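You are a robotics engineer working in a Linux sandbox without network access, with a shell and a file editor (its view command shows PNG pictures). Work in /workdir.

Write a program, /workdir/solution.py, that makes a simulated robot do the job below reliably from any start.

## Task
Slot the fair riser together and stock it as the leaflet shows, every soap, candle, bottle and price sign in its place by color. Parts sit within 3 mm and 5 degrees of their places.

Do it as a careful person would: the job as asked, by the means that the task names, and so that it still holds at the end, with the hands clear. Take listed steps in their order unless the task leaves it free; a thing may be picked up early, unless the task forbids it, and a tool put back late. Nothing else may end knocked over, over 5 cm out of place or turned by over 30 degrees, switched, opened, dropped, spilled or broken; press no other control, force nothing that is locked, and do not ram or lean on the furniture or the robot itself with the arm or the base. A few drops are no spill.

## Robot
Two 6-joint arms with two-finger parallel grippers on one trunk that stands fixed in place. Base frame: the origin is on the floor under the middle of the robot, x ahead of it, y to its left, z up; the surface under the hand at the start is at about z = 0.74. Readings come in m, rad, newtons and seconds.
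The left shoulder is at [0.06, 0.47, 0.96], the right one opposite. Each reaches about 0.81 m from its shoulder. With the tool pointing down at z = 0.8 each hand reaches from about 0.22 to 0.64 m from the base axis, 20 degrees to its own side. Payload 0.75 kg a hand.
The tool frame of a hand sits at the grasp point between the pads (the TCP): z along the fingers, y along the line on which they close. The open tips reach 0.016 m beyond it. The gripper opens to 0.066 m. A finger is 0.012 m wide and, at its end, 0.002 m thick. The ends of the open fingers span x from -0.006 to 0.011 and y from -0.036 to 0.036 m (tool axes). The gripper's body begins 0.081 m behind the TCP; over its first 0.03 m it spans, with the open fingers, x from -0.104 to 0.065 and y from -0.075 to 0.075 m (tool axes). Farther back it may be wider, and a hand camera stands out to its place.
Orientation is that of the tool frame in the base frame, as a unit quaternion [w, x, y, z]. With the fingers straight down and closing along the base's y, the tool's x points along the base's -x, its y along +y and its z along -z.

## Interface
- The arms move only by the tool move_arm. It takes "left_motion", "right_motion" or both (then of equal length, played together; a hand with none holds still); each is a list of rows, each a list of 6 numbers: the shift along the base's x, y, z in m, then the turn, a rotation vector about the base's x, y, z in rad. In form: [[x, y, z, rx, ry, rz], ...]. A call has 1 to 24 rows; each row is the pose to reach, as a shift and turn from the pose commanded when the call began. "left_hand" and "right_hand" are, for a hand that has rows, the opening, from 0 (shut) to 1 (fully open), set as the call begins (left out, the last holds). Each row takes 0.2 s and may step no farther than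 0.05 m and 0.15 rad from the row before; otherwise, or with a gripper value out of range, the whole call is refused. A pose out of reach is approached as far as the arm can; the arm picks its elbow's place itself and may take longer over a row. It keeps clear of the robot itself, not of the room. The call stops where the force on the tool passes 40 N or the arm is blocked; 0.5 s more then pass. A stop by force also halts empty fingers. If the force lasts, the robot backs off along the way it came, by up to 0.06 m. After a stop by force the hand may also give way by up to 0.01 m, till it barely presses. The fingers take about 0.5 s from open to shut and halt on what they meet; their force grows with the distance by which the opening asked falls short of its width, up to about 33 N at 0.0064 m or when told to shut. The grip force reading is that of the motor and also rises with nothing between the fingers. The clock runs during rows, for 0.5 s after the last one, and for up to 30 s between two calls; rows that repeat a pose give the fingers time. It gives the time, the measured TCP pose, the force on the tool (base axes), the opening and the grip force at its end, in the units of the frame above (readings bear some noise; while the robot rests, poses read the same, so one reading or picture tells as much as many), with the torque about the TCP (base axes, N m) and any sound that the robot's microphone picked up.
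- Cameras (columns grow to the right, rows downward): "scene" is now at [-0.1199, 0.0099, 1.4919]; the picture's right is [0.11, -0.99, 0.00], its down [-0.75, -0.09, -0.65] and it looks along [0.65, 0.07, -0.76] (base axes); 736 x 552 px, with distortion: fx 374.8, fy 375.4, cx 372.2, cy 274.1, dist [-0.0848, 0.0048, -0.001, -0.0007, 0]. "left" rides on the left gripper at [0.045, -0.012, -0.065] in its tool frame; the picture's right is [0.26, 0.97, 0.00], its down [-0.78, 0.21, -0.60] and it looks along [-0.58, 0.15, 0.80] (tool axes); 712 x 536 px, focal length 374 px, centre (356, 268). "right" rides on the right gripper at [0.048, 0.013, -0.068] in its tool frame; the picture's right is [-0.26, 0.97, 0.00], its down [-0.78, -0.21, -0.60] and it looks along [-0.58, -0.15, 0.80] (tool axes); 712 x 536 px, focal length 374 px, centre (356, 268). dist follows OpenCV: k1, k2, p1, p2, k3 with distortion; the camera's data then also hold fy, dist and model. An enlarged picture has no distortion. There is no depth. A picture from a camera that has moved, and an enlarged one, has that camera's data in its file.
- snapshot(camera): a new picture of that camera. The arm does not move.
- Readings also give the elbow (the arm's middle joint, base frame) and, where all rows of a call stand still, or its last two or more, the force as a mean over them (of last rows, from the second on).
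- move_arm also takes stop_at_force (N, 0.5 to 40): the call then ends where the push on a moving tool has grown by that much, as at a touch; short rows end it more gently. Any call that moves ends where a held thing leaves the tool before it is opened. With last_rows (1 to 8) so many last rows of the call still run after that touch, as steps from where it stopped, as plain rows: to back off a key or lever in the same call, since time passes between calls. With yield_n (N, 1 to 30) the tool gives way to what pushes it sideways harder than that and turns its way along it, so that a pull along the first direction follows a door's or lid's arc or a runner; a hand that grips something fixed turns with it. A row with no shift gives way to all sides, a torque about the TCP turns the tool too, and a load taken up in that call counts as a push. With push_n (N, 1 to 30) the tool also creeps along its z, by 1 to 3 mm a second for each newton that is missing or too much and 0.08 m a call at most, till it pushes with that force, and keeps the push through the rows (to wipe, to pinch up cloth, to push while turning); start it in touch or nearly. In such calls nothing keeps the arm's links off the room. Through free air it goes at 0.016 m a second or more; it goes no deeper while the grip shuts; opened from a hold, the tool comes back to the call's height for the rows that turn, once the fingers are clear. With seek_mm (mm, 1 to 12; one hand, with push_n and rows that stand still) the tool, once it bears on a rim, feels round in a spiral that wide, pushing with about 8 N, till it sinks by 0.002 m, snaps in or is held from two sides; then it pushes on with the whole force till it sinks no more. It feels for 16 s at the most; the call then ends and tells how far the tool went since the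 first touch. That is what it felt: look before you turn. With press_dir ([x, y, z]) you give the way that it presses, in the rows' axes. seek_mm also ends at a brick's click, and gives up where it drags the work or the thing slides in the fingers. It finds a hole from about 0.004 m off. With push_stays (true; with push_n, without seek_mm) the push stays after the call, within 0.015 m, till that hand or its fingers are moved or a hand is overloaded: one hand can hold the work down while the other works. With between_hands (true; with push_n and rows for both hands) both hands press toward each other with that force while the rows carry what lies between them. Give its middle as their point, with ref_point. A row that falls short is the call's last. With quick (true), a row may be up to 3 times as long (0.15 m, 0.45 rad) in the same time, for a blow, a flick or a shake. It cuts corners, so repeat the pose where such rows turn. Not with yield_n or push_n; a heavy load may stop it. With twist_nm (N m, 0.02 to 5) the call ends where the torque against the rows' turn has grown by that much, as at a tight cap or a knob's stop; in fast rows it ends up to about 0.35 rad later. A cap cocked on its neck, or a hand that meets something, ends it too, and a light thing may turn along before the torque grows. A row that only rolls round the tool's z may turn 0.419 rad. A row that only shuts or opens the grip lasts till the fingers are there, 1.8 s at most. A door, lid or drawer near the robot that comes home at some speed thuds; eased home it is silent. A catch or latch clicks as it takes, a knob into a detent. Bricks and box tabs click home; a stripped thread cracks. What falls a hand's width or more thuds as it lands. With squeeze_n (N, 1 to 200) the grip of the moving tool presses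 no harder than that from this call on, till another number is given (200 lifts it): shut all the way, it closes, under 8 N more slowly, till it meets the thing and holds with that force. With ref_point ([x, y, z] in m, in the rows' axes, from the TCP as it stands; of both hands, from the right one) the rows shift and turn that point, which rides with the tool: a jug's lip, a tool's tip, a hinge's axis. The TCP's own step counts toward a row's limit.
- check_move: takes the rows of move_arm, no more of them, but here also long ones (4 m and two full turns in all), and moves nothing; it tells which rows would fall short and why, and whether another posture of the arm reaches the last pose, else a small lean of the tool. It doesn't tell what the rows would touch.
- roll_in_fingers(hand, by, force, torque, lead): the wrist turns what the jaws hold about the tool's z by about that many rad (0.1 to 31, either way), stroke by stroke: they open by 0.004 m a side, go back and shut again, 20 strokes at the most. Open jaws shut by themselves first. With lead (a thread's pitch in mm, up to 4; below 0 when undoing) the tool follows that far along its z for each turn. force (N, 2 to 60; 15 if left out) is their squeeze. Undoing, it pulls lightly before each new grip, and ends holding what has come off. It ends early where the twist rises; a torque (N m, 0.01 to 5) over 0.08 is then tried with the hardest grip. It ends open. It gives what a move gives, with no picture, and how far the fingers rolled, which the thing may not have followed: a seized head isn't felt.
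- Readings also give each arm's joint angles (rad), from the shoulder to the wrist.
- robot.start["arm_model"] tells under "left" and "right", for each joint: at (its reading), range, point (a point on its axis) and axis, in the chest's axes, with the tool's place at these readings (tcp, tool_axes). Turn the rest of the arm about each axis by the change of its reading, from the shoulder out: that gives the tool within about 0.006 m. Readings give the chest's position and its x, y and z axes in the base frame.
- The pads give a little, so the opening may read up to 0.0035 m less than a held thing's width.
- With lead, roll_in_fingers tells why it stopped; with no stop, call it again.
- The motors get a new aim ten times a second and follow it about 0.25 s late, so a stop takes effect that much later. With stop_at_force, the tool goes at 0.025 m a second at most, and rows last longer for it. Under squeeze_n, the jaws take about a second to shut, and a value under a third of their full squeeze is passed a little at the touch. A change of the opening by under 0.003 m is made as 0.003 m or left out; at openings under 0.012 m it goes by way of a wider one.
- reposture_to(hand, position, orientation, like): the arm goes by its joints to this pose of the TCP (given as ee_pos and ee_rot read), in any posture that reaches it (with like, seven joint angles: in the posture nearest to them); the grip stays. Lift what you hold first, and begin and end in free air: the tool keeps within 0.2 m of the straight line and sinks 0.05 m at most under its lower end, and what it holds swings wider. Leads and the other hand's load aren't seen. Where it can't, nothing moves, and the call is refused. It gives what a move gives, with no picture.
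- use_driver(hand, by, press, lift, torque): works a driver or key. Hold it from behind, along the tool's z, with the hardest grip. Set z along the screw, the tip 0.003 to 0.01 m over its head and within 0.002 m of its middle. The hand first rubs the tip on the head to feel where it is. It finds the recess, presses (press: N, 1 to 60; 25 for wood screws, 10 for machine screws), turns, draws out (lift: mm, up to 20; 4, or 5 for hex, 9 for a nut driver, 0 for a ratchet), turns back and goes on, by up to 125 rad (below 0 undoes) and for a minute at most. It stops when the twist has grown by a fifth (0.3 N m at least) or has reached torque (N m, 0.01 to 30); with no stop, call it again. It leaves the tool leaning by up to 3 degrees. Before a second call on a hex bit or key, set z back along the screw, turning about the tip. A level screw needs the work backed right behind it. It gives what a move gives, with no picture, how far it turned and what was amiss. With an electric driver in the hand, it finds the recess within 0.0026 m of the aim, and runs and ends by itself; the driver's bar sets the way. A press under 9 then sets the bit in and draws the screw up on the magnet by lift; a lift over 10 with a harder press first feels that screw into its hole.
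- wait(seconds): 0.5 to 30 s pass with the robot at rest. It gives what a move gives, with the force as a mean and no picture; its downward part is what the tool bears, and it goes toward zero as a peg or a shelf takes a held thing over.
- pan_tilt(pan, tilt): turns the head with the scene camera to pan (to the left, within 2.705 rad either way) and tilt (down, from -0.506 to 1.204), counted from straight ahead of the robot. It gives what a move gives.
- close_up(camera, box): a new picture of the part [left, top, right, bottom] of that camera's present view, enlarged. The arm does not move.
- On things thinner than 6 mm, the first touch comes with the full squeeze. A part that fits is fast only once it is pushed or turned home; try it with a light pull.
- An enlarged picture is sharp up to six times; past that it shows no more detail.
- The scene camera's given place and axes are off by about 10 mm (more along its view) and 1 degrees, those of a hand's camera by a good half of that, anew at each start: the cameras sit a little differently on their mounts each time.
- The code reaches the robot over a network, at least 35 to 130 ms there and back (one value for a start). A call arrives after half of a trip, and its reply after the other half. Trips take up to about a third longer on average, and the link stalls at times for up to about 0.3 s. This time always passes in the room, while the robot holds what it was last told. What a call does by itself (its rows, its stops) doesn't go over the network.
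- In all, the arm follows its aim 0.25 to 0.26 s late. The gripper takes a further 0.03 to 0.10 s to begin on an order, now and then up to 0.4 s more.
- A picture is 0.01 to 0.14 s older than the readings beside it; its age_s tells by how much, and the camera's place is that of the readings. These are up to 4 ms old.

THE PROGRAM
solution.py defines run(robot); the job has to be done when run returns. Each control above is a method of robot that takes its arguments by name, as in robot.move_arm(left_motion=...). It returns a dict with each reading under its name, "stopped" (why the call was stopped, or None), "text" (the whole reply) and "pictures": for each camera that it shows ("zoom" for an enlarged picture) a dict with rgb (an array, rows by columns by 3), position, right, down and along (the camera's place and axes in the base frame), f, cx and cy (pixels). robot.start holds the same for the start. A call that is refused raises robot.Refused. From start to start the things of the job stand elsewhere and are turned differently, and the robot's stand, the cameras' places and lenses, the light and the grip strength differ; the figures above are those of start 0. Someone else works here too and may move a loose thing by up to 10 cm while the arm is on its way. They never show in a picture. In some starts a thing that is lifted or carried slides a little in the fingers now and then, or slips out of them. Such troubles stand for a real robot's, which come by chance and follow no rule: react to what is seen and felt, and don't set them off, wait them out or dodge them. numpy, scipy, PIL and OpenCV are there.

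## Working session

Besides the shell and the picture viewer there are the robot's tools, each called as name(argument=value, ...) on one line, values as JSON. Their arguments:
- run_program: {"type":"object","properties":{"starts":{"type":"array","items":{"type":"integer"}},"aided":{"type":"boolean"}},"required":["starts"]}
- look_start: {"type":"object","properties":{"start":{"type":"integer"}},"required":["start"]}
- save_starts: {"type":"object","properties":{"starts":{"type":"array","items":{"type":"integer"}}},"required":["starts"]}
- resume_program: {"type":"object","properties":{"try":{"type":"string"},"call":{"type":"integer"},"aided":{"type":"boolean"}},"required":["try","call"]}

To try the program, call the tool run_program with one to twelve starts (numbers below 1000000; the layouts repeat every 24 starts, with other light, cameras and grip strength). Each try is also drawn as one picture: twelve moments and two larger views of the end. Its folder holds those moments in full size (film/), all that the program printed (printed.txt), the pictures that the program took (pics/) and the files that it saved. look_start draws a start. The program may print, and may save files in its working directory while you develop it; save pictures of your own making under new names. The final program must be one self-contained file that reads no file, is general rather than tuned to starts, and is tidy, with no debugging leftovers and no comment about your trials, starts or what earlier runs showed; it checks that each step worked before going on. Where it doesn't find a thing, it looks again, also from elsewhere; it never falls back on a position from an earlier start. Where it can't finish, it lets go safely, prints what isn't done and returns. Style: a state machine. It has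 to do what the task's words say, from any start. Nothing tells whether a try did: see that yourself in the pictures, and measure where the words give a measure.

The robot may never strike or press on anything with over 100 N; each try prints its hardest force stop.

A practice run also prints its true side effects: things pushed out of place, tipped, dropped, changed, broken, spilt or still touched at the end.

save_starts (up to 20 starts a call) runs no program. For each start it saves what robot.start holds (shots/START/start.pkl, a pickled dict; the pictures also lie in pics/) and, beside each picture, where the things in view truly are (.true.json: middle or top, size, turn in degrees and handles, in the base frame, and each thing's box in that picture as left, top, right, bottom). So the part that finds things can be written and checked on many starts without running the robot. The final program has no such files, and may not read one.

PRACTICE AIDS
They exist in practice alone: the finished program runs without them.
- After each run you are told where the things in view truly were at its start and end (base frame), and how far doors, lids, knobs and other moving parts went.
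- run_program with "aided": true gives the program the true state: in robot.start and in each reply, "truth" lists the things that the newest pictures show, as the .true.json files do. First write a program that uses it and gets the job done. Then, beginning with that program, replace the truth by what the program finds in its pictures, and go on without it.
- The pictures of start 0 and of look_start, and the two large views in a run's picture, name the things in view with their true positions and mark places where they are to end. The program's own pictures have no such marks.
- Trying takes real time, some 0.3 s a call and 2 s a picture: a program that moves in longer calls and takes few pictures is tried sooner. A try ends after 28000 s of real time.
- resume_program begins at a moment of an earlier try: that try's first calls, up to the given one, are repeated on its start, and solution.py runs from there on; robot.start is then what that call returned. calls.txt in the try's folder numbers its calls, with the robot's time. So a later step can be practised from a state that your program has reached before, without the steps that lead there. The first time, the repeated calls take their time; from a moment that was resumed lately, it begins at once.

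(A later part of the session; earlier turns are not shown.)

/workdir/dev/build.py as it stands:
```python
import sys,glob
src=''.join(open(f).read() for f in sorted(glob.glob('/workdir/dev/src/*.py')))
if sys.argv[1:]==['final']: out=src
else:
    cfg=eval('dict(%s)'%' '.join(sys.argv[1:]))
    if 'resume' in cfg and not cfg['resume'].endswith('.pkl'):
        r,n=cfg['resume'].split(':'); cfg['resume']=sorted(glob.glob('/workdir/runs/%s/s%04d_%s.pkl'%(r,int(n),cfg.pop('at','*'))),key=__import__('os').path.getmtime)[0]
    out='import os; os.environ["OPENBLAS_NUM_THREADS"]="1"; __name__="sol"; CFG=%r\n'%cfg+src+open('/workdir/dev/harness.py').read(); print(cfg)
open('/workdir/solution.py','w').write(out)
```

```bash
cd /workdir/dev; cat src/i_planning.py; python build.py "moves=1, fits=1, most=8"
```

```text
# ---------------------------------------------------------------- planning

PINCH_POINT = np.array([3, 0, 8]) * MM
STAND_OFF = 60 * MM
PICK_SPARE, RELEASE_SPARE = 14 * MM, 6 * MM
JOINT_LEVERS = np.array([0.5, 0.5, 0.35, 0.15, 0.2, 0.12])
RANDOM = np.random.default_rng(0)


def backed(tools, distance):
    """Tool poses drawn back along the fingers."""
    return tools @ pose(-UP * distance)


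def poses_from(positions, rotations):
    result = np.tile(np.eye(4), (len(positions), 1, 1))
    result[:, :3, 3], result[:, :3, :3] = positions, rotations
    return result


def crowding(gaps, least, scale):
    """A cost that grows as gaps get narrow and is infinite under the least."""
    return np.where(gaps > least, 3 * np.exp((least - gaps).clip(max=0) / scale), np.inf)


def lever_cost(shape, tool):
    """A cost for the thing's weight turning it between the pads."""
    lever = np.linalg.norm(np.cross(apply(tool, PINCH_POINT) - shape.centre, tool[:3, 1]))
    return lever / 0.1 + (lever / 0.07) ** 3


class Holds:
    """Ways to hold a thing: tool poses in its frame, the widths between the fingers, and costs."""

    def __init__(self, tools, widths, costs):
        self.tools, self.widths, self.costs = np.array(tools), np.array(widths), np.array(costs)

    def __len__(self):
        return len(self.costs)

    def __iter__(self):
        return (self[[i]] for i in range(len(self)))

    def __getitem__(self, index):
        return Holds(self.tools[index], self.widths[index], self.costs[index])

    def plus(self, costs):
        return Holds(self.tools, self.widths, self.costs + costs)

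    def all_round(self, shape):
        """The same holds for each of the shape's symmetries."""
        count = len(shape.symmetries)
        return Holds((shape.symmetries[:, None] @ self.tools).reshape(-1, 4, 4),
                     np.tile(self.widths, count), np.tile(self.costs, count))

    def best(self, count, shuffle=0.0):
        order = np.argsort(self.costs + shuffle * RANDOM.random(len(self)))
        return self[order[:min(count, np.isfinite(self.costs).sum())]]

    def openings(self, spare):
        return np.minimum(self.widths + spare, FULL_OPENING)


@cache
def holds_of(shape, side):
    """All holds in which the hand itself keeps clear of the shape."""
    rows = []
    for (point, axis, width, cost), sign, angle in itertools.product(shape.pinches, (-1, 1), range(0, 360, 15)):
        tool = frame(point, turn(axis * angle * DEG) @ np.roll(axis, 1), sign * axis) @ pose(-PINCH_POINT)
        rows.append((tool, width, cost + lever_cost(shape, tool)))
    holds, alone = Holds(*zip(*rows)), [Body("thing", shape, np.eye(4))]
    gaps = [clearance(*hand_points(side, backed(holds.tools, back), holds.openings(PICK_SPARE) + 0.01), alone)
            for back in np.linspace(0, STAND_OFF, 4)]
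    return holds.plus(crowding(np.min(gaps, 0), 4 * MM, 2 * MM)).best(len(holds))


class Planner:
    """Chooses holds, meeting places for the two hands, viewpoints and paths."""

    def __init__(self, workplace):
        self.workplace, self.rig = workplace, workplace.rig

    def fixtures(self, thing):
        return self.workplace.known(but=thing) + [self.workplace.bench, self.workplace.room, self.rig.deck]

    def stroke_costs(self, arm, tools, openings, shifts, bodies):
        """The costs of working at tool poses: coming and going along the fingers, and making the shifts."""
        costs = np.zeros(len(tools))
        for back, shift in [(b, 0 * UP) for b in np.linspace(0, STAND_OFF, 4)] + [(0, s) for s in shifts]:
            live = np.nonzero(np.isfinite(costs))[0]
            q = arm.joints_for(pose(shift) @ backed(tools[live], back))
            cost = strain(q)
            within = np.isfinite(cost)
            cost[within] += crowding(arm.gaps(q[within], openings[live][within], bodies, enough=0.012), MM, 2.5 * MM)
            costs[live] = np.maximum(costs[live], cost)
        return costs

    def pick_costs(self, arm, thing, holds):
        return self.stroke_costs(arm, thing.pose @ holds.tools, holds.openings(PICK_SPARE),
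                                 [UP * lift_of(thing) * share for share in (0.5, 1)], self.fixtures(thing))

    def seat_costs(self, arm, thing, holds):
        """The cost of seating the thing from each hold, for each of its symmetries."""
        every = holds.all_round(thing.shape)
        costs = self.stroke_costs(arm, pose(UP * thing.drop) @ self.workplace.seat_of(thing) @ every.tools, every.openings(RELEASE_SPARE),
                                  [UP * (thing.depth + 5 * MM - thing.drop), self.entry_of(thing) - UP * thing.drop], self.fixtures(thing))
        return costs.reshape(-1, len(holds))

    def entry_of(self, thing):
        """The shift from the thing's seat to where it is first brought."""
        return UP * (thing.depth + 25 * MM) - self.workplace.base.pose[:3, 0] * 12 * MM

    def seating_holds(self, thing):
        """For each arm, all holds with the cost of seating the thing from them."""
        holds = {arm: holds_of(thing.shape, arm.side) for arm in self.rig.arms}
        return {arm: each.plus(self.seat_costs(arm, thing, each).min(0)).all_round(thing.shape) for arm, each in holds.items()}

    def choose_pick(self, thing, seating):
        """The arm and the hold to pick the thing up with, so that it needs the least passing on."""
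        picks, options = {}, []
        for arm in self.rig.arms:
            holds = holds_of(thing.shape, arm.side).all_round(thing.shape)
            picks[arm] = holds.plus(self.pick_costs(arm, thing, holds))
            direct = picks[arm].plus(seating[arm].costs).best(1)
            options += [(direct.costs[0], arm, direct)] if direct else []
        for least, tries, transfer in self.transfers(thing):
            if any(option[0] < least for option in options):
                break
            for arm in picks:
                onward = ((hold, transfer(thing, arm, hold, seating)) for hold in picks[arm].best(tries, shuffle=2))
                options += [(hold.costs[0] + found[0], arm, hold)
                            for hold, found in itertools.islice((pair for pair in onward if pair[1]), 2)]
        if not options:
            raise Setback(f"no way to pick up the {thing.name}")
        return min(options, key=lambda option: option[0])

    def transfers(self, thing):
        """The ways to change the hold on a thing, best first: their least cost, and how many holds to try."""
        ways = [(6, 24, self.choose_handover), (12, 8, partial(self.choose_handover, handovers=2))]
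        return [(6, 6, self.choose_set_down)] * thing.shape.stands_alone + ways

    def choose_set_down(self, thing, arm, held, seating):
        """The cost, no hold, and a free place at which to set the thing down so that a hand can seat it."""
        shape, bench, bodies = thing.shape, self.workplace.bench, self.fixtures(thing)
        centres = apply(bench.pose, RANDOM.uniform((-0.19, -0.42, 0), (0.12, 0.42, 0), (6000, 3)))
        square = RANDOM.integers(0, 4, len(centres)) * np.pi / 2
        turns = bench.pose[:3, :3] @ about(2, square + RANDOM.uniform(-1, 1, len(centres)) ** 3 * np.pi / 4)
        poses = poses_from(centres, turns) @ shape.symmetries[np.argmax(shape.symmetries[:, 2, 2] * held.tools[0, 2, 2] < 0)]
        boxes = shape.box @ poses[:, :3, :3].swapaxes(1, 2) + poses[:, None, :3, 3]
        poses[:, 2, 3] += TRAY_TOP - boxes[..., 2].min(1)
        bearing = boxes + 0.25 * (boxes.mean(1, keepdims=True) - boxes)
        level = (abs(Ground(bench, self.workplace.known(but=thing)).height(bearing) - TRAY_TOP) < MM).all(1)
        poses = poses[level & (strain(arm.joints_for(poses @ held.tools)) < 2)][:600]
        points = shape.probes @ poses[:, :3, :3].swapaxes(1, 2) + poses[:, None, :3, 3]
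        points[..., 2] = points[..., 2].clip(TRAY_TOP + 19 * MM)
        poses = poses[clearance(points, 0, bodies) > 18 * MM][:150]
        costs = self.stroke_costs(arm, poses @ held.tools, held.openings(PICK_SPARE).repeat(len(poses)), [UP * 0.03], bodies)
        costs += 0.3 * shape.radius / 0.03 * joint_distances(arm.joints_for(poses @ held.tools), arm.joints_for(thing.pose @ held.tools))[:, 0]
        poses, costs = poses[costs < 5], costs[costs < 5]
        onward = np.full(len(poses), np.inf)
        for taker, takes in seating.items():
            takes = takes.best(60, shuffle=1.5)
            tools = poses[:, None] @ takes.tools
            rough = strain(taker.joints_for(tools)) + takes.costs + costs[:, None] + RANDOM.random(tools.shape[:2])
            which, take = np.unravel_index(np.argsort(rough, None)[:500], rough.shape)
            picking = self.stroke_costs(taker, tools[which, take], takes.openings(PICK_SPARE)[take], [UP * 0.03], bodies)
            np.minimum.at(onward, which, picking + takes.costs[take])
        costs += onward
        return (3 + costs.min(), None, poses[costs.argmin()]) if np.isfinite(costs).any() else None

    def choose_handover(self, thing, giver, held, seating, handovers=1):
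        """The cost, the other hand's hold and the thing's pose for the first of so many handovers."""
        taker = self.rig.other(giver)
        takes = seating[taker] if handovers == 1 else holds_of(thing.shape, taker.side).all_round(thing.shape)
        takes = takes.best(300, shuffle=3)
        hand = hand_bodies(giver.side, held.tools[0], held.openings(RELEASE_SPARE)[0])
        for back, away in [(b, 0) for b in np.linspace(0, STAND_OFF, 4)] + [(0, 0.02), (0, 0.04)]:
            tools = pose(held.tools[0, :3, 2] * away) @ backed(takes.tools, back)
            gaps = clearance(*hand_points(taker.side, tools, takes.openings(PICK_SPARE)), hand, 0.04)
            takes = takes.plus(crowding(gaps, 5 * MM, 8 * MM) / 3).best(300)
        takes = takes.plus(1 + takes.tools[:, :3, 2] @ held.tools[0, :3, 2]).best(4, shuffle=handovers - 0.7)
        for take in takes:
            rest = self.choose_handover(thing, taker, take, seating, handovers - 1) if handovers > 1 else (0,)
            meeting = rest and self.choose_meeting(thing, giver, held, take)
            if meeting:
                return 2 + take.costs[0] + rest[0] + meeting[0], take, meeting[1]
        return None

    def choose_meeting(self, thing, giver, held, take):
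        """A pose of the thing, low over the table, at which both arms can hold it: cost and pose."""
        taker, shape = self.rig.other(giver), thing.shape
        front = self.workplace.bench.pose[0, 3] - 0.15
        centres = RANDOM.uniform((front, -0.12, 0.86), (front + 0.12, 0.12, 1.12), (2500, 3))
        turns = Rotation.random(len(centres), random_state=RANDOM)
        for round_ in range(3):
            poses = poses_from(centres - turns.apply(shape.centre), turns.as_matrix())
            q = [arm.joints_for(poses @ backed(hold.tools, back))
                 for arm, hold in ((giver, held), (taker, take)) for back in (0, STAND_OFF)]
            costs = sum(map(strain, q)) / 2 + 4 * (centres[:, 2] - 0.86)
            costs += 0.15 * abs(q[0] - giver.q).sum(1) * (giver.load is not None)
            for hold in (held, take):
                tools = poses @ hold.tools
                costs += 15 * abs((np.cross(centres - tools[:, :3, 3], UP) * tools[:, :3, 1]).sum(1))
            order = np.argsort(costs)[:min(40, np.isfinite(costs).sum())]
            if not len(order):
                return None
            if round_ < 2:
                parents = np.repeat(order[:20], 25)
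                turns = Rotation.from_rotvec(RANDOM.normal(0, 0.2, (len(parents), 3))) * turns[parents]
                centres = centres[parents] + RANDOM.normal(0, 0.02, (len(parents), 3)) * (0.3, 1, 1)
        bodies = self.fixtures(thing)
        gaps = [arm.gaps(joints[order], FULL_OPENING, bodies) for arm, joints in zip((giver, giver, taker, taker), q)]
        gaps.append(clearance(shape.probes @ poses[order, :3, :3].swapaxes(1, 2) + poses[order, None, :3, 3], 0, bodies, 0.03))
        for i in order[np.min(gaps, 0) > 0.025][:5]:
            carried = [Body(thing.name, shape, poses[i])]
            if all(arm.gaps(mine[[i]], 0, other.bodies(theirs[i])[3:], enough=0.04)[0] > 0.03
                   and clearance(apply(poses[i], shape.probes)[None], 0, arm.bodies(mine[i])[3:])[0] > 0.015
                   for arm, mine, other, theirs in ((giver, q[0], taker, q[2]), (taker, q[2], giver, q[0]))):
                return costs[i], poses[i]
        return None

    def choose_viewpoint(self, arm, points, distance, cost_of=lambda directions: 0):
        """A posture from which the arm's camera sees the points well."""
        bodies, target = self.workplace.obstacles(arm), points.mean(0)
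        turns = Rotation.random(5000, random_state=RANDOM).as_matrix()
        turns = turns[turns[:, 2, 2] < 0]
        directions = turns @ unit([0, -0.25, 1])
        eyes = target - directions * distance * RANDOM.uniform(0.9, 1.4, (len(turns), 1))
        q = arm.joints_for(poses_from(eyes, turns) @ inverse(arm.mount))
        costs = strain(q) + cost_of(directions) + np.linalg.norm(eyes - target, axis=1) / distance
        costs += np.linalg.norm((q - arm.q) * JOINT_LEVERS, axis=1)
        order = np.argsort(costs)[:min(150, np.isfinite(costs).sum())]
        order = order[arm.gaps(q[order], FULL_OPENING, bodies, enough=0.05) > 0.04][:30]
        if not len(order):
            return None
        unseen = [hidden(eyes[i], points, bodies).mean() + hidden(self.rig.head[:3, 3], points, arm.bodies(q[i])).mean() / 2
                  for i in order]
        return q[order[np.argmin(costs[order] + 6 * np.array(unseen))]]

    def choose_drop(self, arm):
        """A tool pose that puts the arm's load, turned as it is, on a free part of the table."""
        thing, bodies = arm.load, self.workplace.obstacles(arm, but=arm.load)
        spots = apply(self.workplace.bench.pose, RANDOM.uniform((-0.15, -0.4, 0), (0.2, 0.4, 0), (1500, 3)))
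        lowest = min(thing.box[:, 2].min(), arm.pose[2, 3] - 12 * MM)
        foot = pose([*-thing.centre[:2], -lowest]) @ arm.pose
        tools = poses_from(spots, about(2, RANDOM.uniform(-np.pi, np.pi, len(spots)))) @ foot
        q = arm.joints_for(pose(UP * 12 * MM) @ tools)
        costs = strain(q) + strain(arm.joints_for(backed(tools, STAND_OFF)))
        order = np.argsort(costs)[:min(400, np.isfinite(costs).sum())]
        costs = costs[order] + crowding(arm.gaps(q[order], arm.opening, bodies, thing), 6 * MM, 4 * MM)
        return tools[order[costs.argmin()]] if np.isfinite(costs).any() else None

    def roadmap_nodes(self, arm, ends, count):
        """Postures from which a path may be made: above and behind both ends, and scattered in between."""
        tools = arm.tool_at(ends)
        ladders = [pose([-back, 0, up]) @ tools for up in (0.02, 0.05, 0.1, 0.2) for back in (0, 0.04, 0.1)]
        ladders += [pose(UP * up) @ backed(tools, back) for up in (0, 0.04) for back in (0.03, 0.07)]
        shares = (RANDOM.uniform(-0.1, 1.1, (count, 1)) + RANDOM.normal(0, 0.2, (count, 6))).clip(0, 1)
        shifts = RANDOM.uniform((-0.15, -0.08, 0), (0.05, 0.08, 0.3), (count, 3)) * RANDOM.random((count, 1)) ** 0.5
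        scattered = poses_from(shifts, np.eye(3)) @ arm.tool_at(ends[0] + shares * (ends[1] - ends[0]))
        nodes = arm.joints_for(np.concatenate(ladders + [scattered]))
        nodes[-count // 2:] += RANDOM.normal(0, 0.04, (-(-count // 2), 6)) / JOINT_LEVERS
        return nodes[np.isfinite(strain(nodes))]

    def find_path(self, arm, goal):
        """Postures that lead the arm and its load to the goal, as clear of everything as may be."""
        bodies, ends = self.workplace.obstacles(arm, but=arm.load), np.array([arm.q, goal])
        end_gaps = arm.gaps(ends, arm.opening, bodies, arm.load)

        def free(q):
            wanted = (end_gaps - 2 * MM + widening * joint_distances(q, ends)).min(1).clip(max=margin)
            return arm.gaps(q, arm.opening, bodies, arm.load) > wanted

        def joined(a, b):
            return free(np.linspace(a, b, int(joint_distances(a[None], b[None])[0, 0] / 0.012) + 3)[1:-1]).all()

        for margin, widening, count in ((0.025, 0.2, 250), (0.02, 0.08, 600), (0.01, 0.04, 900), (0.004, 0, 1500)):
            if joined(*ends):
                return ends[1:]
            nodes = self.roadmap_nodes(arm, ends, count)
            route = lazy_route(np.vstack([ends, nodes[free(nodes)]]), joined)
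            if route is not None:
                path, i = [], 0
                while i < len(route) - 1:
                    i = next(j for j in range(len(route) - 1, i, -1) if j == i + 1 or joined(route[i], route[j]))
                    path += [route[i]] * 2
                return np.array(path[:-1])
        raise Setback(f"no free path for the {arm.side} arm")


def joint_distances(a, b):
    return cdist(a * JOINT_LEVERS, b * JOINT_LEVERS)


def lazy_route(nodes, joined):
    """The shortest route from the first node to the second, testing only the links that it would use."""
    lengths = joint_distances(nodes, nodes)
    rank = lengths.argsort(1).argsort(1)
    near = rank <= np.where(np.arange(len(nodes)) < 2, 30, 10)[:, None]
    lengths, checked = (lengths + 0.01) * (near | near.T), set()
    for _ in range(150):
        before = shortest_path(lengths, "D", indices=1, return_predecessors=True)[1]
        if before[0] < 0:
            return None
        route = [0]
        while route[-1] != 1:
            route.append(before[route[-1]])
        for i, j in zip(route, route[1:]):
            if (i, j) not in checked and not joined(nodes[i], nodes[j]):
                lengths[i, j] = lengths[j, i] = 0
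            checked.add((i, j))
        if lengths[route[:-1], route[1:]].all():
            return nodes[route]
    return None


def lift_of(thing):
    return (45 if thing.slots or thing.seated else 30) * MM
{'moves': 1, 'fits': 1, 'most': 8}
```

run_program(starts=[0,3,5,9])

```text
start 0: the program crashed; ended at 5 s after 7 calls; force stops 0; side effects: none; picture: runs/018_start0/film.png
truly, at the start (base frame, m): riser base middle [0.5, 0.096, 0.756], turned -90.0 degrees; stepped side middle [0.468, -0.164, 0.861], turned 0.0 degrees; stepped side middle [0.468, -0.201, 0.861], turned 0.0 degrees; front rail middle [0.465, -0.094, 0.762], turned 0.0 degrees; header sign middle [0.465, -0.128, 0.777], turned 0.0 degrees; soap shelf middle [0.465, 0.394, 0.755], turned 0.0 degrees; pink guest soap middle [0.296, 0.039, 0.77], turned 25.0 degrees; green guest soap middle [0.325, 0.181, 0.77], turned -90.0 degrees; purple guest soap middle [0.311, 0.114, 0.77], turned 144.0 degrees; pink price sign middle [0.349, -0.259, 0.771], turned -90.0 degrees; candle shelf middle [0.431, 0.501, 0.755], turned -9.0 degrees; yellow travel candle middle [0.487, -0.317, 0.766], turned -90.0 degrees; red travel candle middle [0.534, -0.403, 0.757], turned 14.0 degrees; teal travel candle middle [0.402, -0.386, 0.757], turned 162.0 degrees; yellow price sign middle [0.313, -0.259, 0.771], turned -90.0 degrees; bottle shelf middle [0.465, 0.306, 0.755], turned 0.0 degrees
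truly, at the end (base frame, m): riser base middle [0.5, 0.096, 0.756], turned -90.0 degrees; stepped side middle [0.468, -0.164, 0.861], turned 0.0 degrees; stepped side middle [0.468, -0.201, 0.861], turned 0.0 degrees; front rail middle [0.465, -0.094, 0.762], turned 0.0 degrees; header sign middle [0.465, -0.128, 0.777], turned 0.0 degrees; soap shelf middle [0.465, 0.394, 0.755], turned 0.0 degrees; pink guest soap middle [0.296, 0.039, 0.77], turned 25.0 degrees; green guest soap middle [0.325, 0.181, 0.77], turned -90.0 degrees; purple guest soap middle [0.311, 0.114, 0.77], turned 144.0 degrees; pink price sign middle [0.349, -0.259, 0.771], turned -90.0 degrees; candle shelf middle [0.431, 0.501, 0.755], turned -9.0 degrees; yellow travel candle middle [0.487, -0.317, 0.766], turned -90.0 degrees; red travel candle middle [0.534, -0.403, 0.757], turned 14.0 degrees; teal travel candle middle [0.402, -0.386, 0.757], turned 162.0 degrees; yellow price sign middle [0.313, -0.259, 0.771], turned -90.0 degrees; bottle shelf middle [0.465, 0.306, 0.755], turned 0.0 degrees
seated 0
Traceback (most recent call last):
  File "solution.py", line 2289, in run
    if name: job.run(getattr(job, name))
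             ~~~~~~~^^^^^^^^^^^^^^^^^^^^
  File "solution.py", line 1867, in run
    state = self.enter(state)
  File "solution.py", line 2225, in <lambda>
    g = getattr(cls, name); h = lambda self, *a, **k: f(g, self, *a, **k); h.__name__ = name; setattr(cls, name, h)
                                                      ~^^^^^^^^^^^^^^^^^^
  File "solution.py", line 2281, in _
    return g(self, state)
  File "solution.py", line 1874, in enter
    return state()
  File "solution.py", line 1941, in survey
    self.workplace.seek(view, self.workplace.things)
    ~~~~~~~~~~~~~~~~~~~^^^^^^^^^^^^^^^^^^^^^^^^^^^^^
  File "solution.py", line 2225, in <lambda>
    g = getattr(cls, name); h = lambda self, *a, **k: f(g, self, *a, **k); h.__name__ = name; setattr(cls, name, h)
                                                      ~^^^^^^^^^^^^^^^^^^
  File "solution.py", line 2267, in _
    g(self, view, things, **k)
    ~^^^^^^^^^^^^^^^^^^^^^^^^^
  File "solution.py", line 1466, in seek
    if self.read_lettering([view], thing):
       ~~~~~~~~~~~~~~~~~~~^^^^^^^^^^^^^^^
  File "solution.py", line 2225, in <lambda>
    g = getattr(cls, name); h = lambda self, *a, **k: f(g, self, *a, **k); h.__name__ = name; setattr(cls, name, h)
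                                                      ~^^^^^^^^^^^^^^^^^^
  File "solution.py", line 2248, in _
    if any(v): say('   letters', thing.name, np.array(v), 'FLIP' * r)
                                                          ~~~~~~~^~~
TypeError: can't multiply sequence by non-int of type 'numpy.bool'

start 3: the program crashed; ended at 5 s after 7 calls; force stops 0; side effects: none; picture: runs/018_start3/film.png
truly, at the start (base frame, m): riser base middle [0.499, 0.196, 0.756], turned -90.0 degrees; stepped side middle [0.468, -0.064, 0.861], turned 0.0 degrees; stepped side middle [0.468, -0.101, 0.861], turned 0.0 degrees; front rail middle [0.465, 0.006, 0.762], turned 0.0 degrees; header sign middle [0.465, -0.028, 0.777], turned 0.0 degrees; soap shelf middle [0.465, 0.494, 0.755], turned 0.0 degrees; pink guest soap middle [0.325, 0.111, 0.77], turned -90.0 degrees; green guest soap middle [0.311, 0.305, 0.77], turned 44.0 degrees; purple guest soap middle [0.305, 0.245, 0.77], turned 92.0 degrees; pink price sign middle [0.349, -0.159, 0.771], turned -90.0 degrees; candle shelf middle [0.465, 0.582, 0.755], turned 0.0 degrees; yellow travel candle middle [0.487, -0.217, 0.766], turned -90.0 degrees; red travel candle middle [0.549, -0.289, 0.757], turned -88.0 degrees; teal travel candle middle [0.408, -0.261, 0.762], turned 137.0 degrees; yellow price sign middle [0.313, -0.159, 0.771], turned -90.0 degrees; bottle shelf middle [0.465, 0.406, 0.755], turned 0.0 degrees
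truly, at the end (base frame, m): riser base middle [0.499, 0.196, 0.756], turned -90.0 degrees; stepped side middle [0.468, -0.064, 0.861], turned 0.0 degrees; stepped side middle [0.468, -0.101, 0.861], turned 0.0 degrees; front rail middle [0.465, 0.006, 0.762], turned 0.0 degrees; header sign middle [0.465, -0.028, 0.777], turned 0.0 degrees; soap shelf middle [0.465, 0.494, 0.755], turned 0.0 degrees; pink guest soap middle [0.325, 0.111, 0.77], turned -90.0 degrees; green guest soap middle [0.311, 0.305, 0.77], turned 44.0 degrees; purple guest soap middle [0.305, 0.245, 0.77], turned 92.0 degrees; pink price sign middle [0.349, -0.159, 0.771], turned -90.0 degrees; candle shelf middle [0.465, 0.582, 0.755], turned 0.0 degrees; yellow travel candle middle [0.487, -0.217, 0.766], turned -90.0 degrees; red travel candle middle [0.549, -0.289, 0.757], turned -88.0 degrees; teal travel candle middle [0.408, -0.261, 0.762], turned 137.0 degrees; yellow price sign middle [0.313, -0.159, 0.771], turned -90.0 degrees; bottle shelf middle [0.465, 0.406, 0.755], turned 0.0 degrees
seated 0
Traceback (most recent call last):
  File "solution.py", line 2289, in run
    if name: job.run(getattr(job, name))
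             ~~~~~~~^^^^^^^^^^^^^^^^^^^^
  File "solution.py", line 1867, in run
    state = self.enter(state)
  File "solution.py", line 2225, in <lambda>
    g = getattr(cls, name); h = lambda self, *a, **k: f(g, self, *a, **k); h.__name__ = name; setattr(cls, name, h)
                                                      ~^^^^^^^^^^^^^^^^^^
  File "solution.py", line 2281, in _
    return g(self, state)
  File "solution.py", line 1874, in enter
    return state()
  File "solution.py", line 1941, in survey
    self.workplace.seek(view, self.workplace.things)
    ~~~~~~~~~~~~~~~~~~~^^^^^^^^^^^^^^^^^^^^^^^^^^^^^
  File "solution.py", line 2225, in <lambda>
    g = getattr(cls, name); h = lambda self, *a, **k: f(g, self, *a, **k); h.__name__ = name; setattr(cls, name, h)
                                                      ~^^^^^^^^^^^^^^^^^^
  File "solution.py", line 2267, in _
    g(self, view, things, **k)
    ~^^^^^^^^^^^^^^^^^^^^^^^^^
  File "solution.py", line 1466, in seek
    if self.read_lettering([view], thing):
       ~~~~~~~~~~~~~~~~~~~^^^^^^^^^^^^^^^
  File "solution.py", line 2225, in <lambda>
    g = getattr(cls, name); h = lambda self, *a, **k: f(g, self, *a, **k); h.__name__ = name; setattr(cls, name, h)
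                                                      ~^^^^^^^^^^^^^^^^^^
  File "solution.py", line 2248, in _
    if any(v): say('   letters', thing.name, np.array(v), 'FLIP' * r)
                                                          ~~~~~~~^~~
TypeError: can't multiply sequence by non-int of type 'numpy.bool'

start 5: the program crashed; ended at 5 s after 7 calls; force stops 0; side effects: none; picture: runs/018_start5/film.png
truly, at the start (base frame, m): riser base middle [0.45, 0.146, 0.756], turned -90.0 degrees; stepped side middle [0.418, -0.114, 0.861], turned 0.0 degrees; stepped side middle [0.418, -0.151, 0.861], turned 0.0 degrees; front rail middle [0.415, -0.044, 0.762], turned 0.0 degrees; header sign middle [0.415, -0.078, 0.777], turned 0.0 degrees; soap shelf middle [0.395, 0.437, 0.755], turned 0.0 degrees; pink guest soap middle [0.275, 0.061, 0.77], turned -90.0 degrees; green guest soap middle [0.266, 0.222, 0.77], turned 16.0 degrees; purple guest soap middle [0.278, 0.129, 0.77], turned -124.0 degrees; pink price sign middle [0.299, -0.209, 0.771], turned -90.0 degrees; candle shelf middle [0.437, 0.61, 0.753], turned 29.0 degrees; yellow travel candle middle [0.431, -0.307, 0.763], turned 99.0 degrees; red travel candle middle [0.516, -0.291, 0.766], turned 55.0 degrees; teal travel candle middle [0.334, -0.344, 0.757], turned 134.0 degrees; yellow price sign middle [0.263, -0.209, 0.771], turned -90.0 degrees; bottle shelf middle [0.415, 0.356, 0.755], turned 0.0 degrees
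truly, at the end (base frame, m): riser base middle [0.45, 0.146, 0.756], turned -90.0 degrees; stepped side middle [0.418, -0.114, 0.861], turned 0.0 degrees; stepped side middle [0.418, -0.151, 0.861], turned 0.0 degrees; front rail middle [0.415, -0.044, 0.762], turned 0.0 degrees; header sign middle [0.415, -0.078, 0.777], turned 0.0 degrees; soap shelf middle [0.395, 0.437, 0.755], turned 0.0 degrees; pink guest soap middle [0.275, 0.061, 0.77], turned -90.0 degrees; green guest soap middle [0.266, 0.222, 0.77], turned 16.0 degrees; purple guest soap middle [0.278, 0.129, 0.77], turned -124.0 degrees; pink price sign middle [0.299, -0.209, 0.771], turned -90.0 degrees; candle shelf middle [0.437, 0.61, 0.753], turned 29.0 degrees; yellow travel candle middle [0.431, -0.307, 0.763], turned 99.0 degrees; red travel candle middle [0.516, -0.291, 0.766], turned 55.0 degrees; teal travel candle middle [0.334, -0.344, 0.757], turned 134.0 degrees; yellow price sign middle [0.263, -0.209, 0.771], turned -90.0 degrees; bottle shelf middle [0.415, 0.356, 0.755], turned 0.0 degrees
seated 0
Traceback (most recent call last):
  File "solution.py", line 2289, in run
    if name: job.run(getattr(job, name))
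             ~~~~~~~^^^^^^^^^^^^^^^^^^^^
  File "solution.py", line 1867, in run
    state = self.enter(state)
  File "solution.py", line 2225, in <lambda>
    g = getattr(cls, name); h = lambda self, *a, **k: f(g, self, *a, **k); h.__name__ = name; setattr(cls, name, h)
                                                      ~^^^^^^^^^^^^^^^^^^
  File "solution.py", line 2281, in _
    return g(self, state)
  File "solution.py", line 1874, in enter
    return state()
  File "solution.py", line 1941, in survey
    self.workplace.seek(view, self.workplace.things)
    ~~~~~~~~~~~~~~~~~~~^^^^^^^^^^^^^^^^^^^^^^^^^^^^^
  File "solution.py", line 2225, in <lambda>
    g = getattr(cls, name); h = lambda self, *a, **k: f(g, self, *a, **k); h.__name__ = name; setattr(cls, name, h)
                                                      ~^^^^^^^^^^^^^^^^^^
  File "solution.py", line 2267, in _
    g(self, view, things, **k)
    ~^^^^^^^^^^^^^^^^^^^^^^^^^
  File "solution.py", line 1466, in seek
    if self.read_lettering([view], thing):
       ~~~~~~~~~~~~~~~~~~~^^^^^^^^^^^^^^^
  File "solution.py", line 2225, in <lambda>
    g = getattr(cls, name); h = lambda self, *a, **k: f(g, self, *a, **k); h.__name__ = name; setattr(cls, name, h)
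                                                      ~^^^^^^^^^^^^^^^^^^
  File "solution.py", line 2248, in _
    if any(v): say('   letters', thing.name, np.array(v), 'FLIP' * r)
                                                          ~~~~~~~^~~
TypeError: can't multiply sequence by non-int of type 'numpy.bool'

start 9: the program crashed; ended at 4 s after 7 calls; force stops 0; side effects: none; picture: runs/018_start9/film.png
truly, at the start (base frame, m): riser base middle [0.5, 0.246, 0.756], turned -90.0 degrees; stepped side middle [0.468, -0.014, 0.861], turned 0.0 degrees; stepped side middle [0.468, -0.051, 0.861], turned 0.0 degrees; front rail middle [0.465, 0.056, 0.762], turned 0.0 degrees; header sign middle [0.465, 0.022, 0.777], turned 0.0 degrees; soap shelf middle [0.465, 0.544, 0.755], turned 0.0 degrees; pink guest soap middle [0.304, 0.144, 0.77], turned 47.0 degrees; green guest soap middle [0.325, 0.331, 0.77], turned -90.0 degrees; purple guest soap middle [0.298, 0.246, 0.77], turned -88.0 degrees; pink price sign middle [0.349, -0.109, 0.771], turned -90.0 degrees; candle shelf middle [0.487, 0.641, 0.755], turned -177.0 degrees; yellow travel candle middle [0.478, -0.238, 0.757], turned 88.0 degrees; red travel candle middle [0.566, -0.225, 0.757], turned -138.0 degrees; teal travel candle middle [0.373, -0.192, 0.766], turned -30.0 degrees; yellow price sign middle [0.313, -0.109, 0.771], turned -90.0 degrees; bottle shelf middle [0.465, 0.456, 0.755], turned 0.0 degrees
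truly, at the end (base frame, m): riser base middle [0.5, 0.246, 0.756], turned -90.0 degrees; stepped side middle [0.468, -0.014, 0.861], turned 0.0 degrees; stepped side middle [0.468, -0.051, 0.861], turned 0.0 degrees; front rail middle [0.465, 0.056, 0.762], turned 0.0 degrees; header sign middle [0.465, 0.022, 0.777], turned 0.0 degrees; soap shelf middle [0.465, 0.544, 0.755], turned 0.0 degrees; pink guest soap middle [0.304, 0.144, 0.77], turned 47.0 degrees; green guest soap middle [0.325, 0.331, 0.77], turned -90.0 degrees; purple guest soap middle [0.298, 0.246, 0.77], turned -88.0 degrees; pink price sign middle [0.349, -0.109, 0.771], turned -90.0 degrees; candle shelf middle [0.487, 0.641, 0.755], turned -177.0 degrees; yellow travel candle middle [0.478, -0.238, 0.757], turned 88.0 degrees; red travel candle middle [0.566, -0.225, 0.757], turned -138.0 degrees; teal travel candle middle [0.373, -0.192, 0.766], turned -30.0 degrees; yellow price sign middle [0.313, -0.109, 0.771], turned -90.0 degrees; bottle shelf middle [0.465, 0.456, 0.755], turned 0.0 degrees
seated 0
Traceback (most recent call last):
  File "solution.py", line 2289, in run
    if name: job.run(getattr(job, name))
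             ~~~~~~~^^^^^^^^^^^^^^^^^^^^
  File "solution.py", line 1867, in run
    state = self.enter(state)
  File "solution.py", line 2225, in <lambda>
    g = getattr(cls, name); h = lambda self, *a, **k: f(g, self, *a, **k); h.__name__ = name; setattr(cls, name, h)
                                                      ~^^^^^^^^^^^^^^^^^^
  File "solution.py", line 2281, in _
    return g(self, state)
  File "solution.py", line 1874, in enter
    return state()
  File "solution.py", line 1941, in survey
    self.workplace.seek(view, self.workplace.things)
    ~~~~~~~~~~~~~~~~~~~^^^^^^^^^^^^^^^^^^^^^^^^^^^^^
  File "solution.py", line 2225, in <lambda>
    g = getattr(cls, name); h = lambda self, *a, **k: f(g, self, *a, **k); h.__name__ = name; setattr(cls, name, h)
                                                      ~^^^^^^^^^^^^^^^^^^
  File "solution.py", line 2267, in _
    g(self, view, things, **k)
    ~^^^^^^^^^^^^^^^^^^^^^^^^^
  File "solution.py", line 1466, in seek
    if self.read_lettering([view], thing):
       ~~~~~~~~~~~~~~~~~~~^^^^^^^^^^^^^^^
  File "solution.py", line 2225, in <lambda>
    g = getattr(cls, name); h = lambda self, *a, **k: f(g, self, *a, **k); h.__name__ = name; setattr(cls, name, h)
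                                                      ~^^^^^^^^^^^^^^^^^^
  File "solution.py", line 2248, in _
    if any(v): say('   letters', thing.name, np.array(v), 'FLIP' * r)
                                                          ~~~~~~~^~~
TypeError: can't multiply sequence by non-int of type 'numpy.bool'
```

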